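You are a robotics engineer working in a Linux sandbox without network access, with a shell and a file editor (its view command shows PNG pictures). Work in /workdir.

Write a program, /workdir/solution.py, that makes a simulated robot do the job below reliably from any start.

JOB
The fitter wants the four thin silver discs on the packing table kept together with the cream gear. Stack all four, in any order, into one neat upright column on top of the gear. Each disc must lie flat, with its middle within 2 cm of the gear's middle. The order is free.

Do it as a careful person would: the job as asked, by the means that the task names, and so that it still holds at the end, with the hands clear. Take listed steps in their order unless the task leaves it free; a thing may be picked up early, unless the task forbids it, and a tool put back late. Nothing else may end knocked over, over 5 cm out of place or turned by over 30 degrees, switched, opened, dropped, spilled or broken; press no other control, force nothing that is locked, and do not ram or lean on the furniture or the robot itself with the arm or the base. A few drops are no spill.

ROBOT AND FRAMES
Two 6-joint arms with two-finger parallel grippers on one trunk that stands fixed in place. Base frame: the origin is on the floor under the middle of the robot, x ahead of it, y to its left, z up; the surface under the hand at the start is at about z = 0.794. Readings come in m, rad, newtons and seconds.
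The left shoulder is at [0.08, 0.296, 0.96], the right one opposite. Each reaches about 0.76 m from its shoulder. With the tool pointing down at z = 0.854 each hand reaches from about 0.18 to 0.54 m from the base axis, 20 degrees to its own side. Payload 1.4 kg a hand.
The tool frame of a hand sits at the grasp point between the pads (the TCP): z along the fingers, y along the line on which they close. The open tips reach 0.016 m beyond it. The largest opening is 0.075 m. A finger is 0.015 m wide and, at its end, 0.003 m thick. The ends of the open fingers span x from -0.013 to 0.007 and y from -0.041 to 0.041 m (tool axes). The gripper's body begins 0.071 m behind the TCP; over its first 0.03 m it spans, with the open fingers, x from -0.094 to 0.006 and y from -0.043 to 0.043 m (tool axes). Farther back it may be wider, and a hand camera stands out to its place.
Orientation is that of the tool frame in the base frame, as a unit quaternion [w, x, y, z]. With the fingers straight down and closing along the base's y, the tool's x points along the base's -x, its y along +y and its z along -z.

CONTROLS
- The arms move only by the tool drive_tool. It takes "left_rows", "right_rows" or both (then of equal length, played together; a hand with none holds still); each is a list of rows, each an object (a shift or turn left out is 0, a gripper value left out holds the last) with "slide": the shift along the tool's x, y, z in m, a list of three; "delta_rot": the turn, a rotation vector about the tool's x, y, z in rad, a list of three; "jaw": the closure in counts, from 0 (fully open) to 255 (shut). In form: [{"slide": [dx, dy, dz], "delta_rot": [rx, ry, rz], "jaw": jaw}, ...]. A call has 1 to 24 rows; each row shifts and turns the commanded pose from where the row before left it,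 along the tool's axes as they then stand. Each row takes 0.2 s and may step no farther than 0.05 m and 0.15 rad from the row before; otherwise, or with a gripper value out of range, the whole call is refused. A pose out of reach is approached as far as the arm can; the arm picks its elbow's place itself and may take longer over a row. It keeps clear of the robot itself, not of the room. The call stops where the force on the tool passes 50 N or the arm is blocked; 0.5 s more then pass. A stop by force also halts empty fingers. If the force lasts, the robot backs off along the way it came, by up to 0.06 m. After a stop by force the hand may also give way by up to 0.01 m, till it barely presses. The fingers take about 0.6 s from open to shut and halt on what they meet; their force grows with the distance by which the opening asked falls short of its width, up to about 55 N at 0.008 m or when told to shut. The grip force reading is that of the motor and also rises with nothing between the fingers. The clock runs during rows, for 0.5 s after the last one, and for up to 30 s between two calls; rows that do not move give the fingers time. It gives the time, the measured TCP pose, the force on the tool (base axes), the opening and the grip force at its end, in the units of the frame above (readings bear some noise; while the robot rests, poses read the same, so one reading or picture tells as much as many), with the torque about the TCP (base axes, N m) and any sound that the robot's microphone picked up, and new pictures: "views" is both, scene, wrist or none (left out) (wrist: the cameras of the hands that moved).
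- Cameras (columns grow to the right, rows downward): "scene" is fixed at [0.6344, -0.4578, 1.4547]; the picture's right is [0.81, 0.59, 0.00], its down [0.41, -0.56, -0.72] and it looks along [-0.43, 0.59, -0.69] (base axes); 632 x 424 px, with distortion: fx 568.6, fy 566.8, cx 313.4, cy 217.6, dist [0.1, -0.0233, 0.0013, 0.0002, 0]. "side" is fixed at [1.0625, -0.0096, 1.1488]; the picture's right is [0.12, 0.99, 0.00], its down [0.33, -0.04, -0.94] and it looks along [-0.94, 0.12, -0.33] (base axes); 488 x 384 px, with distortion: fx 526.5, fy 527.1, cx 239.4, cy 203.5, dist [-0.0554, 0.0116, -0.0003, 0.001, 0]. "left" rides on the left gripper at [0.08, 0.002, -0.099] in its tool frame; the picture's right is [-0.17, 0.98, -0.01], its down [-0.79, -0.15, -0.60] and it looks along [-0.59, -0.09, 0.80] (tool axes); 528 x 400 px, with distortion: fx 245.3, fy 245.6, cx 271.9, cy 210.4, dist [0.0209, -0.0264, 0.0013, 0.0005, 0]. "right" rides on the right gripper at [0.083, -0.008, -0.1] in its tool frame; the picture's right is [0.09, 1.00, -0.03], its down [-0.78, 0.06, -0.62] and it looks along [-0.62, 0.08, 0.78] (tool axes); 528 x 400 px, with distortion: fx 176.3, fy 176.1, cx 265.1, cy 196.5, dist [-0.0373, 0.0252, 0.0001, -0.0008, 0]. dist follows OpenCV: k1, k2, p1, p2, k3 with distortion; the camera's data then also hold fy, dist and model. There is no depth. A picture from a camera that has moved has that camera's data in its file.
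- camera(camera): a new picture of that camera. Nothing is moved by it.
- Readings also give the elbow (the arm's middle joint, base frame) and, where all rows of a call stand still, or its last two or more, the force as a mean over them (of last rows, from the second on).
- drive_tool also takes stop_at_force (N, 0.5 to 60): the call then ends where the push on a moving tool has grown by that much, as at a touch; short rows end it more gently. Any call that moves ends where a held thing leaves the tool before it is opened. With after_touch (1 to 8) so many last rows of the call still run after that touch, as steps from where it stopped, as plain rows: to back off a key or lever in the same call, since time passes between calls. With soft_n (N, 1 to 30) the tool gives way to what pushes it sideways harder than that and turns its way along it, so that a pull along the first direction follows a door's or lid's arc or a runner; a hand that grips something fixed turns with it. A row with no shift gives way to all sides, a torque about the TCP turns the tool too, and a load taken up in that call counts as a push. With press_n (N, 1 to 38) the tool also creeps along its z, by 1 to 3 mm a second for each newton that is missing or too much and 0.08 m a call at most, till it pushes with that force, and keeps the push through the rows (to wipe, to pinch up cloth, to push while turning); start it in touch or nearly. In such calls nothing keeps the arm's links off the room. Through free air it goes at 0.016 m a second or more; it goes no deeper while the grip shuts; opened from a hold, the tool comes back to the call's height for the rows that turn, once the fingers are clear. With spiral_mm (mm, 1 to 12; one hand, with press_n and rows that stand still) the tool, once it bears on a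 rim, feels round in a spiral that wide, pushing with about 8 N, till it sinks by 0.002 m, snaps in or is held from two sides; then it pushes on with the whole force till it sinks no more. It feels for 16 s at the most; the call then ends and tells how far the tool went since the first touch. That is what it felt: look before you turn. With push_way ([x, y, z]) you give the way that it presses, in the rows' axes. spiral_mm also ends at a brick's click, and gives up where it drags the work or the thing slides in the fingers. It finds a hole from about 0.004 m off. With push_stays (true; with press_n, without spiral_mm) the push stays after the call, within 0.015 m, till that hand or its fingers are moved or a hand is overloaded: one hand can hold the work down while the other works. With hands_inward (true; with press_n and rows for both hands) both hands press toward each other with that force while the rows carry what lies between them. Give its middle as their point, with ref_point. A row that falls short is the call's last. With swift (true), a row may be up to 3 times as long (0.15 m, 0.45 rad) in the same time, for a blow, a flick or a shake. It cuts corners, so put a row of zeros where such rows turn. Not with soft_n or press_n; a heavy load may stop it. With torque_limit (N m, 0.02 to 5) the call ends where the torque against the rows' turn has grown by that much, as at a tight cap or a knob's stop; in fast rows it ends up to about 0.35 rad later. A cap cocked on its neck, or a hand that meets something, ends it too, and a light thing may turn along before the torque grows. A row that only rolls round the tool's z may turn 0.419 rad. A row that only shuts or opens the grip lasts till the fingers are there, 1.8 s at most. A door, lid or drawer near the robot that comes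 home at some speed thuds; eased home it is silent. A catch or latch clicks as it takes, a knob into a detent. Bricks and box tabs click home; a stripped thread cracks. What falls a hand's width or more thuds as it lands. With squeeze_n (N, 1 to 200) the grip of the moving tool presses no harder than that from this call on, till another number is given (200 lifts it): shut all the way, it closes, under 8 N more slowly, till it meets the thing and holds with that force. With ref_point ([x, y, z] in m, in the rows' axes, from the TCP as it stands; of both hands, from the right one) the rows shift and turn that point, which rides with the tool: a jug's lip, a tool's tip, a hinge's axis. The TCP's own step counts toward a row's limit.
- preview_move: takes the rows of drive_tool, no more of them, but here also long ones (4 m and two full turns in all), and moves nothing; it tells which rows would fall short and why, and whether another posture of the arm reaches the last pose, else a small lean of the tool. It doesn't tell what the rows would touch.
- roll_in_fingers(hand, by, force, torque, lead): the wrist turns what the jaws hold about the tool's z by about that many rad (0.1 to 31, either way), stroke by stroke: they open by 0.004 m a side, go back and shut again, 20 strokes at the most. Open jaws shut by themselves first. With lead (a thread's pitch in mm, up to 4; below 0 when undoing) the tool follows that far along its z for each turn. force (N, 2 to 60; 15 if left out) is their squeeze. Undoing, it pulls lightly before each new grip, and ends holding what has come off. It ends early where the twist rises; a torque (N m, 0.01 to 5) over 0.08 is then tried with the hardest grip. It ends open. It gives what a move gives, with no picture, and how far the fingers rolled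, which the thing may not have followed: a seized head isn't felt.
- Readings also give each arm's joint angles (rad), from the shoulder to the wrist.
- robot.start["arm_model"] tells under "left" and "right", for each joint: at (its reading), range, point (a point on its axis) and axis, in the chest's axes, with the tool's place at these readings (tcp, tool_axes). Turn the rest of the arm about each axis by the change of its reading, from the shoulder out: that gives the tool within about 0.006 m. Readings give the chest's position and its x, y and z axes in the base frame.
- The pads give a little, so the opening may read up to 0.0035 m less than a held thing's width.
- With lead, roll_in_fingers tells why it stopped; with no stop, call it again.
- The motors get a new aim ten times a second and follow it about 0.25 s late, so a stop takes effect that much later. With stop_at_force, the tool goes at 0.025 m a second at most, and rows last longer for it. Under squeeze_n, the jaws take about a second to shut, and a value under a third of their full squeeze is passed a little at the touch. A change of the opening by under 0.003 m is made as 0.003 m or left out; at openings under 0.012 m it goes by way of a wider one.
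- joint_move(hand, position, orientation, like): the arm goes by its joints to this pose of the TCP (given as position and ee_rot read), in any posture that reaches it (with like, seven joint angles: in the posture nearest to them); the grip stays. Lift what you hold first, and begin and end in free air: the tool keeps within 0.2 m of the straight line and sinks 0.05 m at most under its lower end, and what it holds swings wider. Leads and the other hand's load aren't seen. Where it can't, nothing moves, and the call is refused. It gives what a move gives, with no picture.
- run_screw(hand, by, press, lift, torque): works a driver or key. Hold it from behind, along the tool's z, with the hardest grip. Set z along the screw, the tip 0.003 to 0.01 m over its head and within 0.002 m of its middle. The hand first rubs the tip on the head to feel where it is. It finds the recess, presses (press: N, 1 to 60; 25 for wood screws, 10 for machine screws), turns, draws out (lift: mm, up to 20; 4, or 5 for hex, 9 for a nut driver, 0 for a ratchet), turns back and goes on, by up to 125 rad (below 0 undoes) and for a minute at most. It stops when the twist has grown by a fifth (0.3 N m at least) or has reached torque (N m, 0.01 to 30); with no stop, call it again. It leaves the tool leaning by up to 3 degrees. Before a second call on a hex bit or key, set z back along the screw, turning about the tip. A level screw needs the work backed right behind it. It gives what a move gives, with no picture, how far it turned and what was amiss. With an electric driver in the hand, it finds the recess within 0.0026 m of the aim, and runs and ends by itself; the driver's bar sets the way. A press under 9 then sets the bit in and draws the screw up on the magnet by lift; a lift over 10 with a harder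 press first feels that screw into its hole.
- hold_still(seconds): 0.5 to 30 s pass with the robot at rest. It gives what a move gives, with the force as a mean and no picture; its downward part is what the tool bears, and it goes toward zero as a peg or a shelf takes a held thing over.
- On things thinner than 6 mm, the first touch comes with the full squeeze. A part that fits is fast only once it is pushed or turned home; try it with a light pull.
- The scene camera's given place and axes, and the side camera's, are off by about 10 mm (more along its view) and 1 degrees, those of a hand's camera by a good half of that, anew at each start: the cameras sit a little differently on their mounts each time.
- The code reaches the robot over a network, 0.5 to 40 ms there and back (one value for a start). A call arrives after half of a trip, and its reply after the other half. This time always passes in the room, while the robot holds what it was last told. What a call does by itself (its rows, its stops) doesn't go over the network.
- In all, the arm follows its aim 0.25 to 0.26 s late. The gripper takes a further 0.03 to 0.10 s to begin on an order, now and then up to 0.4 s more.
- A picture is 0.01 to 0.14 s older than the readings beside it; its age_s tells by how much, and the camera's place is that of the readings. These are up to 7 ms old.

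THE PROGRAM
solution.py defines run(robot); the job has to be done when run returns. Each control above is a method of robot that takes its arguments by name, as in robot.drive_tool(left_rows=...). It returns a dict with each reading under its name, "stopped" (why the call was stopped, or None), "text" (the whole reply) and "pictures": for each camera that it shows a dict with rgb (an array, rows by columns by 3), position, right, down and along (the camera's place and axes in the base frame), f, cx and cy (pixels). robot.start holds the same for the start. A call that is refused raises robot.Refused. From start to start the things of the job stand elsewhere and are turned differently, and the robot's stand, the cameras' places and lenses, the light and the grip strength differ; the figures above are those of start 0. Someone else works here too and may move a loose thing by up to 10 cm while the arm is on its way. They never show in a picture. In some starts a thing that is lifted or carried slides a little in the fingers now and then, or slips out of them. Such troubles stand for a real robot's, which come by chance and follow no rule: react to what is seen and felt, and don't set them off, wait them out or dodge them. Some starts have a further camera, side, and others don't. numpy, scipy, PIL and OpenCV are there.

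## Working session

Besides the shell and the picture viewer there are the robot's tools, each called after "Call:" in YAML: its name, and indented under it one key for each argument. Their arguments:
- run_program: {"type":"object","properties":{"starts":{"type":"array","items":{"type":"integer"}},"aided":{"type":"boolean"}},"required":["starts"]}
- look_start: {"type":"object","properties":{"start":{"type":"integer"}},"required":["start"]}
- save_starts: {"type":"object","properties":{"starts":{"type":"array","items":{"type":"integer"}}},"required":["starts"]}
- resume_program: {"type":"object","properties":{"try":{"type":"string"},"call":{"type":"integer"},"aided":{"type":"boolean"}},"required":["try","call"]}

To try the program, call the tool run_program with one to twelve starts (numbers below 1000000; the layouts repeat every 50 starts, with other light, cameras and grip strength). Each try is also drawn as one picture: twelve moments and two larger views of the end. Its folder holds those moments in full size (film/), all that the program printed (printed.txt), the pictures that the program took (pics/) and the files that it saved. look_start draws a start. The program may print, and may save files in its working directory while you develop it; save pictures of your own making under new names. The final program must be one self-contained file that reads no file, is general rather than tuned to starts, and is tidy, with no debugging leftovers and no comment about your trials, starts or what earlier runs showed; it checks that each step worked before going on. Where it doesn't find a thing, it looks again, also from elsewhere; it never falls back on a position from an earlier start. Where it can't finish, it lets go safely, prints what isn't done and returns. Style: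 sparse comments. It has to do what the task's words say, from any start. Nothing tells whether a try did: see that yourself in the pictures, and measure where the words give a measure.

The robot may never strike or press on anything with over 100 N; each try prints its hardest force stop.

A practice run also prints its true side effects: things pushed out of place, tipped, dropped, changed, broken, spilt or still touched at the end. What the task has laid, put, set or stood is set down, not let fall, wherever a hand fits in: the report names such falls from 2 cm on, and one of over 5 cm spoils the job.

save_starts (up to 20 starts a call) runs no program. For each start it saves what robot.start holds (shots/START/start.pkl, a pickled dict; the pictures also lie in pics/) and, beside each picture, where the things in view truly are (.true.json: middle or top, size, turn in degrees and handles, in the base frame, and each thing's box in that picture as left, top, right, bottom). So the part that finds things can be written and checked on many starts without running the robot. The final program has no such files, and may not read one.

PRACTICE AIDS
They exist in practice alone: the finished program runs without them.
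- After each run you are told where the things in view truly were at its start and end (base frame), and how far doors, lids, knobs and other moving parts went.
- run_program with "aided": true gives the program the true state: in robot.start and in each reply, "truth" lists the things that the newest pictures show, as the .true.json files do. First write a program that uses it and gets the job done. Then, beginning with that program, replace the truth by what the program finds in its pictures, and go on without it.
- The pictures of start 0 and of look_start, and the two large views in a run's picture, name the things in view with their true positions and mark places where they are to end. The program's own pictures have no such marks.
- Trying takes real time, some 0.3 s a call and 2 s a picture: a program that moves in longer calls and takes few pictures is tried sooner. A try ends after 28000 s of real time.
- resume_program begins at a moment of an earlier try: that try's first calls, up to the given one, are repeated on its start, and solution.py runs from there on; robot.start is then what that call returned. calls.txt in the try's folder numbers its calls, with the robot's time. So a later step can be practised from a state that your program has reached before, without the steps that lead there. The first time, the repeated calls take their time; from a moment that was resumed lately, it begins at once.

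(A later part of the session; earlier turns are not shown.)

Call:
run_program:
  starts: [236,237,238,239,240,241,242,243,244,245,246,247]
  aided: false

```text
start 236: the program ran to its end; ended at 230 s after 201 calls; force stops 0; side effects: none; picture: runs/041_start236/film.png
truly, at the start (base frame, m): tension disc middle [0.169, 0.676, 0.79], turned 11.0 degrees; nylon change gear middle [0.34, 0.547, 0.798], turned -140.0 degrees; tension disc middle [0.451, 0.462, 0.79], turned -26.0 degrees; tension disc middle [0.281, 0.634, 0.79], turned 82.0 degrees; tension disc middle [0.63, 0.593, 0.79], turned 9.0 degrees
truly, at the end (base frame, m): tension disc middle [0.338, 0.542, 0.817], turned -20.0 degrees; nylon change gear middle [0.34, 0.547, 0.798], turned -140.0 degrees; tension disc middle [0.339, 0.546, 0.822], turned -7.0 degrees; tension disc middle [0.34, 0.546, 0.812], turned 68.0 degrees; tension disc middle [0.337, 0.545, 0.827], turned 25.0 degrees; wax ring middle [0.52, 0.663, 0.795], turned 136.0 degrees
Done: 4 discs lie on the gear, at most 5 mm off its middle.

start 237: the program ran to its end; ended at 195 s after 178 calls; force stops 0; side effects: none; picture: runs/041_start237/film.png
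truly, at the start (base frame, m): tension disc middle [0.421, 0.243, 0.796], turned -12.0 degrees; nylon change gear middle [0.482, -0.051, 0.805], turned 62.0 degrees; tension disc middle [0.427, -0.234, 0.796], turned 134.0 degrees; tension disc middle [0.58, 0.193, 0.796], turned 151.0 degrees; tension disc middle [0.522, -0.166, 0.796], turned -111.0 degrees; wax ring middle [0.691, 0.014, 0.802], turned -85.0 degrees
truly, at the end (base frame, m): tension disc middle [0.484, -0.054, 0.828], turned -50.0 degrees; nylon change gear middle [0.482, -0.051, 0.805], turned 62.0 degrees; tension disc middle [0.482, -0.047, 0.818], turned 153.0 degrees; tension disc middle [0.483, -0.053, 0.833], turned 121.0 degrees; tension disc middle [0.482, -0.05, 0.823], turned -94.0 degrees
Looking again: the disc is no longer where it was.
Done: 4 discs lie on the gear, at most 3 mm off its middle.

start 238: the program ran to its end; ended at 194 s after 175 calls; force stops 0; side effects: none; picture: runs/041_start238/film.png
truly, at the start (base frame, m): tension disc middle [0.414, 0.145, 0.793], turned -10.0 degrees; nylon change gear middle [0.387, -0.03, 0.801], turned 22.0 degrees; tension disc middle [0.411, -0.169, 0.793], turned -61.0 degrees; tension disc middle [0.636, 0.198, 0.793], turned 68.0 degrees; tension disc middle [0.59, -0.178, 0.793], turned 132.0 degrees; wax ring middle [0.626, -0.056, 0.799], turned -97.0 degrees
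truly, at the end (base frame, m): tension disc middle [0.386, -0.03, 0.82], turned -31.0 degrees; nylon change gear middle [0.387, -0.03, 0.801], turned 22.0 degrees; tension disc middle [0.388, -0.031, 0.815], turned -43.0 degrees; tension disc middle [0.388, -0.031, 0.83], turned 33.0 degrees; tension disc middle [0.387, -0.031, 0.825], turned 160.0 degrees
Done: 4 discs lie on the gear, at most 3 mm off its middle.

start 239: the program ran to its end; ended at 174 s after 167 calls; force stops 0; side effects: none; picture: runs/041_start239/film.png
truly, at the start (base frame, m): tension disc middle [0.306, 0.006, 0.801], turned 4.0 degrees; nylon change gear middle [0.286, -0.124, 0.81], turned -179.0 degrees; tension disc middle [0.267, -0.207, 0.801], turned 151.0 degrees; tension disc middle [0.396, 0.024, 0.801], turned 93.0 degrees; tension disc middle [0.426, -0.318, 0.801], turned -88.0 degrees; wax ring middle [0.474, -0.069, 0.807], turned -92.0 degrees
truly, at the end (base frame, m): tension disc middle [0.284, -0.126, 0.833], turned -9.0 degrees; nylon change gear middle [0.286, -0.124, 0.81], turned -179.0 degrees; tension disc middle [0.287, -0.125, 0.823], turned 123.0 degrees; tension disc middle [0.283, -0.128, 0.838], turned 87.0 degrees; tension disc middle [0.285, -0.125, 0.828], turned -49.0 degrees; wax ring middle [0.474, -0.069, 0.807], turned -92.0 degrees
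Done: 4 discs lie on the gear, at most 4 mm off its middle.

start 240: the program ran to its end; ended at 237 s after 205 calls; force stops 0; side effects: none; picture: runs/041_start240/film.png
truly, at the start (base frame, m): tension disc middle [0.56, -0.339, 0.786], turned 69.0 degrees; nylon change gear middle [0.424, -0.626, 0.795], turned 74.0 degrees; tension disc middle [0.314, -0.57, 0.786], turned -87.0 degrees; tension disc middle [0.713, -0.441, 0.786], turned -145.0 degrees; tension disc middle [0.445, -0.747, 0.786], turned -127.0 degrees
truly, at the end (base frame, m): tension disc middle [0.424, -0.627, 0.813], turned 31.0 degrees; nylon change gear middle [0.424, -0.626, 0.795], turned 74.0 degrees; tension disc middle [0.425, -0.625, 0.808], turned -73.0 degrees; tension disc middle [0.424, -0.627, 0.823], turned -170.0 degrees; tension disc middle [0.422, -0.625, 0.818], turned -120.0 degrees
Done: 4 discs lie on the gear, at most 2 mm off its middle.

start 241: the program ran to its end; ended at 296 s after 245 calls; force stops 0; side effects: none; picture: runs/041_start241/film.png
truly, at the start (base frame, m): tension disc middle [0.457, -0.029, 0.798], turned -77.0 degrees; nylon change gear middle [0.544, 0.096, 0.806], turned -101.0 degrees; tension disc middle [0.547, -0.025, 0.798], turned 71.0 degrees; tension disc middle [0.733, 0.076, 0.798], turned 21.0 degrees; tension disc middle [0.616, -0.014, 0.798], turned 59.0 degrees
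truly, at the end (base frame, m): tension disc middle [0.543, 0.098, 0.82], turned -58.0 degrees; nylon change gear middle [0.544, 0.096, 0.806], turned -101.0 degrees; tension disc middle [0.546, 0.097, 0.825], turned 83.0 degrees; tension disc middle [0.544, 0.096, 0.835], turned 11.0 degrees; tension disc middle [0.543, 0.097, 0.83], turned 69.0 degrees
Done: 4 discs lie on the gear, at most 3 mm off its middle.

start 242: the program ran to its end; ended at 184 s after 171 calls; force stops 0; side effects: none; picture: runs/041_start242/film.png
truly, at the start (base frame, m): tension disc middle [0.343, -0.013, 0.797], turned 122.0 degrees; nylon change gear middle [0.379, -0.18, 0.806], turned -44.0 degrees; tension disc middle [0.458, -0.331, 0.797], turned 53.0 degrees; tension disc middle [0.618, -0.089, 0.797], turned -13.0 degrees; tension disc middle [0.586, -0.39, 0.797], turned 27.0 degrees; wax ring middle [0.635, -0.165, 0.803], turned -91.0 degrees
truly, at the end (base frame, m): tension disc middle [0.375, -0.182, 0.819], turned 97.0 degrees; nylon change gear middle [0.379, -0.18, 0.806], turned -44.0 degrees; tension disc middle [0.376, -0.182, 0.824], turned 81.0 degrees; tension disc middle [0.373, -0.184, 0.829], turned 8.0 degrees; tension disc middle [0.376, -0.181, 0.834], turned 58.0 degrees; wax ring middle [0.635, -0.165, 0.803], turned -91.0 degrees
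Done: 4 discs lie on the gear, at most 3 mm off its middle.

start 243: the program ran to its end; ended at 302 s after 255 calls; force stops 0; side effects: none; picture: runs/041_start243/film.png
truly, at the start (base frame, m): tension disc middle [0.628, 0.168, 0.786], turned -151.0 degrees; nylon change gear middle [0.593, -0.01, 0.795], turned 34.0 degrees; tension disc middle [0.496, -0.033, 0.786], turned 141.0 degrees; tension disc middle [0.676, 0.066, 0.786], turned -99.0 degrees; tension disc middle [0.557, -0.227, 0.786], turned -65.0 degrees
truly, at the end (base frame, m): tension disc middle [0.598, -0.012, 0.818], turned -168.0 degrees; nylon change gear middle [0.593, -0.01, 0.795], turned 34.0 degrees; tension disc middle [0.595, -0.011, 0.808], turned 140.0 degrees; tension disc middle [0.595, -0.011, 0.823], turned -119.0 degrees; tension disc middle [0.599, -0.007, 0.813], turned -37.0 degrees
Looking again: the disc is no longer where it was.
Looking again: the disc did not come along.
Done: 4 discs lie on the gear, at most 5 mm off its middle.

start 244: the program ran to its end; ended at 175 s after 167 calls; force stops 0; side effects: none; picture: runs/041_start244/film.png
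truly, at the start (base frame, m): tension disc middle [0.38, -0.093, 0.802], turned 152.0 degrees; nylon change gear middle [0.442, -0.246, 0.811], turned 166.0 degrees; tension disc middle [0.327, -0.281, 0.802], turned -170.0 degrees; tension disc middle [0.561, -0.017, 0.802], turned 6.0 degrees; tension disc middle [0.444, -0.359, 0.802], turned 96.0 degrees; wax ring middle [0.624, -0.171, 0.808], turned -91.0 degrees
truly, at the end (base frame, m): tension disc middle [0.443, -0.246, 0.829], turned 126.0 degrees; nylon change gear middle [0.442, -0.246, 0.811], turned 166.0 degrees; tension disc middle [0.441, -0.246, 0.825], turned -165.0 degrees; tension disc middle [0.445, -0.246, 0.839], turned -24.0 degrees; tension disc middle [0.441, -0.247, 0.834], turned 114.0 degrees; wax ring middle [0.624, -0.171, 0.808], turned -91.0 degrees
Done: 4 discs lie on the gear, at most 2 mm off its middle.

start 245: the program ran to its end; ended at 232 s after 213 calls; force stops 0; side effects: none; picture: runs/041_start245/film.png
truly, at the start (base frame, m): tension disc middle [0.562, 0.219, 0.795], turned -5.0 degrees; nylon change gear middle [0.491, 0.142, 0.804], turned 65.0 degrees; tension disc middle [0.392, -0.044, 0.795], turned -89.0 degrees; tension disc middle [0.583, 0.084, 0.795], turned 130.0 degrees; tension disc middle [0.58, -0.198, 0.795], turned -6.0 degrees
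truly, at the end (base frame, m): tension disc middle [0.49, 0.141, 0.822], turned -19.0 degrees; nylon change gear middle [0.491, 0.142, 0.804], turned 65.0 degrees; tension disc middle [0.489, 0.143, 0.817], turned -64.0 degrees; tension disc middle [0.491, 0.143, 0.827], turned 131.0 degrees; tension disc middle [0.496, 0.148, 0.832], turned 48.0 degrees
Looking again: the fingers missed the disc.
Done: 4 discs lie on the gear, at most 5 mm off its middle.

start 246: the program ran to its end; ended at 242 s after 221 calls; force stops 0; side effects: none; picture: runs/041_start246/film.png
truly, at the start (base frame, m): tension disc middle [0.352, 0.2, 0.79], turned 172.0 degrees; nylon change gear middle [0.49, -0.018, 0.799], turned 113.0 degrees; tension disc middle [0.412, -0.129, 0.79], turned -24.0 degrees; tension disc middle [0.642, 0.195, 0.79], turned 144.0 degrees; tension disc middle [0.478, -0.207, 0.79], turned 36.0 degrees; wax ring middle [0.617, 0.038, 0.796], turned -86.0 degrees
truly, at the end (base frame, m): tension disc middle [0.49, -0.021, 0.822], turned 144.0 degrees; nylon change gear middle [0.49, -0.018, 0.799], turned 113.0 degrees; tension disc middle [0.488, -0.018, 0.813], turned 5.0 degrees; tension disc middle [0.49, -0.018, 0.827], turned 78.0 degrees; tension disc middle [0.489, -0.019, 0.817], turned 48.0 degrees
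Looking again: stopped in row 7 (right hand): the held thing left the tool; the commanded pose is now the measured one.
Looking again: stopped in row 3 (left hand): the held thing left the tool; the commanded pose is now the measured one.
Done: 4 discs lie on the gear, at most 3 mm off its middle.

start 247: the program ran to its end; ended at 209 s after 204 calls; force stops 0; side effects: none; picture: runs/041_start247/film.png
truly, at the start (base frame, m): tension disc middle [0.476, 0.028, 0.792], turned 17.0 degrees; nylon change gear middle [0.393, -0.145, 0.801], turned -4.0 degrees; tension disc middle [0.487, -0.219, 0.792], turned 92.0 degrees; tension disc middle [0.507, -0.087, 0.792], turned -88.0 degrees; tension disc middle [0.551, -0.374, 0.792], turned -160.0 degrees; wax ring middle [0.616, -0.238, 0.798], turned -95.0 degrees
truly, at the end (base frame, m): tension disc middle [0.391, -0.146, 0.829], turned -5.0 degrees; nylon change gear middle [0.393, -0.145, 0.801], turned -4.0 degrees; tension disc middle [0.39, -0.148, 0.814], turned 106.0 degrees; tension disc middle [0.388, -0.148, 0.824], turned -89.0 degrees; tension disc middle [0.389, -0.148, 0.819], turned -125.0 degrees; wax ring middle [0.616, -0.238, 0.798], turned -95.0 degrees
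Looking again: stopped in row 6 (right hand): the held thing left the tool; the commanded pose is now the measured one.
Done: 4 discs lie on the gear, at most 4 mm off its middle.
```

Call:
run_program:
  starts: [248,249]
  aided: false

```text
start 248: the program ran to its end; ended at 177 s after 170 calls; force stops 0; side effects: none; picture: runs/042_start248/film.png
truly, at the start (base frame, m): tension disc middle [0.298, 0.691, 0.785], turned 3.0 degrees; nylon change gear middle [0.454, 0.616, 0.794], turned 4.0 degrees; tension disc middle [0.321, 0.554, 0.785], turned -48.0 degrees; tension disc middle [0.422, 0.779, 0.785], turned -51.0 degrees; tension disc middle [0.411, 0.539, 0.785], turned -21.0 degrees; wax ring middle [0.477, 0.696, 0.79], turned -43.0 degrees
truly, at the end (base frame, m): tension disc middle [0.453, 0.615, 0.817], turned -16.0 degrees; nylon change gear middle [0.454, 0.615, 0.794], turned 4.0 degrees; tension disc middle [0.453, 0.615, 0.807], turned -49.0 degrees; tension disc middle [0.454, 0.615, 0.822], turned -65.0 degrees; tension disc middle [0.454, 0.615, 0.812], turned -17.0 degrees; wax ring middle [0.477, 0.696, 0.79], turned -43.0 degrees
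Done: 4 discs lie on the gear, at most 2 mm off its middle.

start 249: the program ran to its end; ended at 179 s after 167 calls; force stops 0; side effects: none; picture: runs/042_start249/film.png
truly, at the start (base frame, m): tension disc middle [0.251, 0.037, 0.792], turned -116.0 degrees; nylon change gear middle [0.267, -0.052, 0.801], turned 55.0 degrees; tension disc middle [0.401, -0.248, 0.792], turned -136.0 degrees; tension disc middle [0.44, 0.087, 0.792], turned -131.0 degrees; tension disc middle [0.315, -0.188, 0.792], turned 109.0 degrees; wax ring middle [0.483, -0.026, 0.798], turned -87.0 degrees
truly, at the end (base frame, m): tension disc middle [0.265, -0.056, 0.824], turned -127.0 degrees; nylon change gear middle [0.267, -0.052, 0.801], turned 55.0 degrees; tension disc middle [0.266, -0.053, 0.819], turned -96.0 degrees; tension disc middle [0.268, -0.053, 0.829], turned -161.0 degrees; tension disc middle [0.267, -0.05, 0.814], turned 140.0 degrees; wax ring middle [0.483, -0.026, 0.798], turned -87.0 degrees
Done: 4 discs lie on the gear, at most 3 mm off its middle.
```

```bash
cd /workdir && cmp solution.py dev/final.py && for d in runs/03[89]_* runs/04[0-2]_*; do cmp -s solution.py $d/solution.py || echo differs $d; done; cat runs/03[89]_*/printed.txt runs/04[0-2]_*/printed.txt | sed 's/at most.*//; s/stopped in row [0-9]* ([a-z]* hand)//' | sort | uniq -c; grep -l "left the tool" runs/03[89]_*/printed.txt runs/04[0-2]_*/printed.txt; grep -n "^import\|^from\|truth\|print(" solution.py
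```

```text
     50 Done: 4 discs lie on the gear, 
      6 Looking again: : the held thing left the tool; the commanded pose is now the measured one.
      1 Looking again: the disc did not come along.
     13 Looking again: the disc is no longer where it was.
      1 Looking again: the fingers missed the disc.
      2 Looking again: the gear is not where it was thought to be.
runs/038_start207/printed.txt
runs/039_start215/printed.txt
runs/041_start246/printed.txt
runs/041_start247/printed.txt
2:from contextlib import suppress
3:from dataclasses import dataclass
4:from itertools import product
6:import cv2
7:import numpy as np
8:from scipy import ndimage
9:from scipy.spatial.transform import Rotation
1134:                print(f"Looking again: {why}.")
1169:    print(job.outcome())
```

View /workdir/runs/040_start235/film.png

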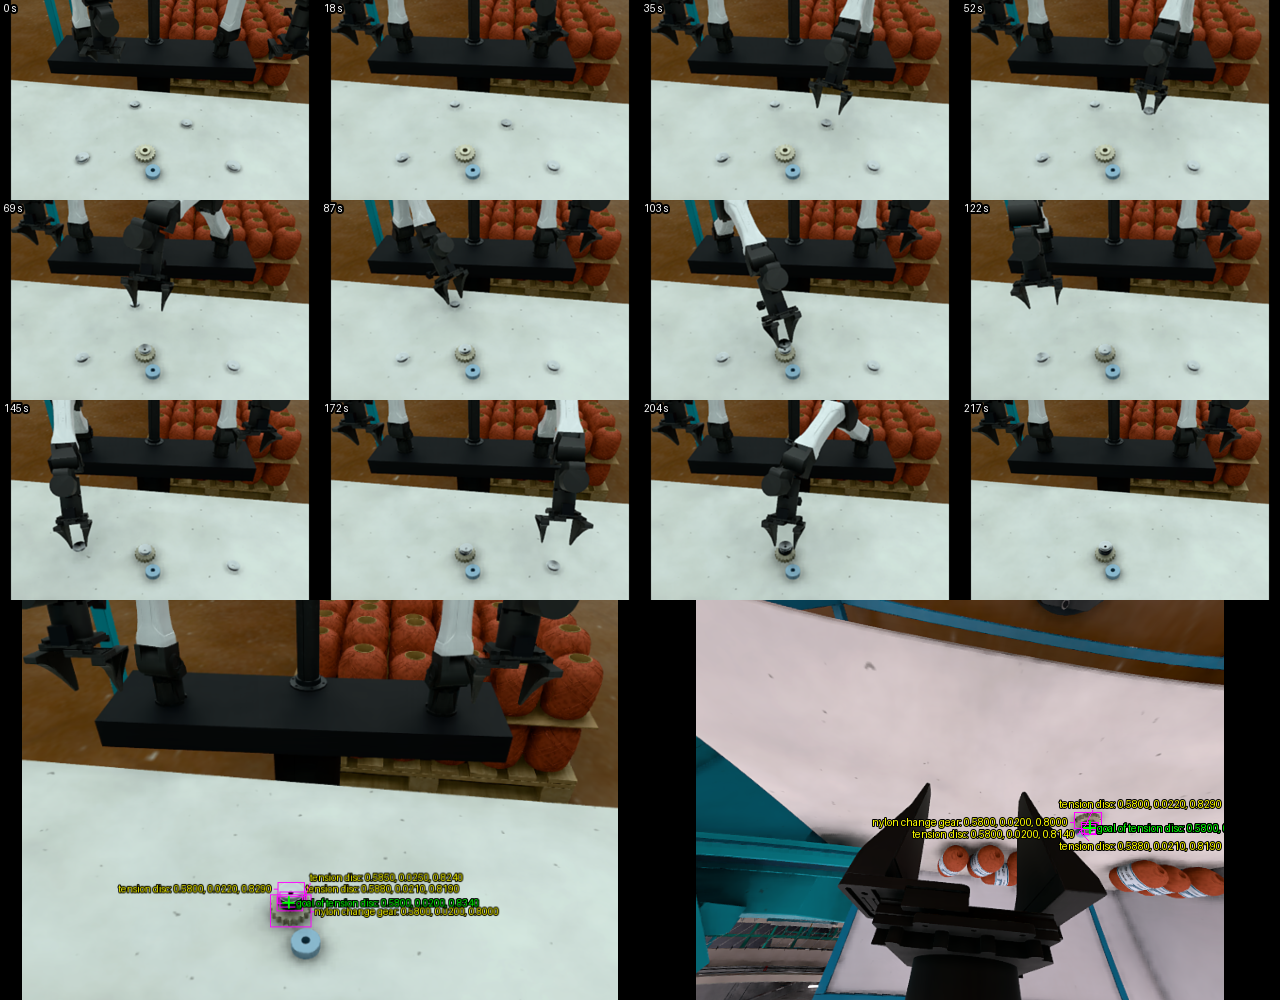

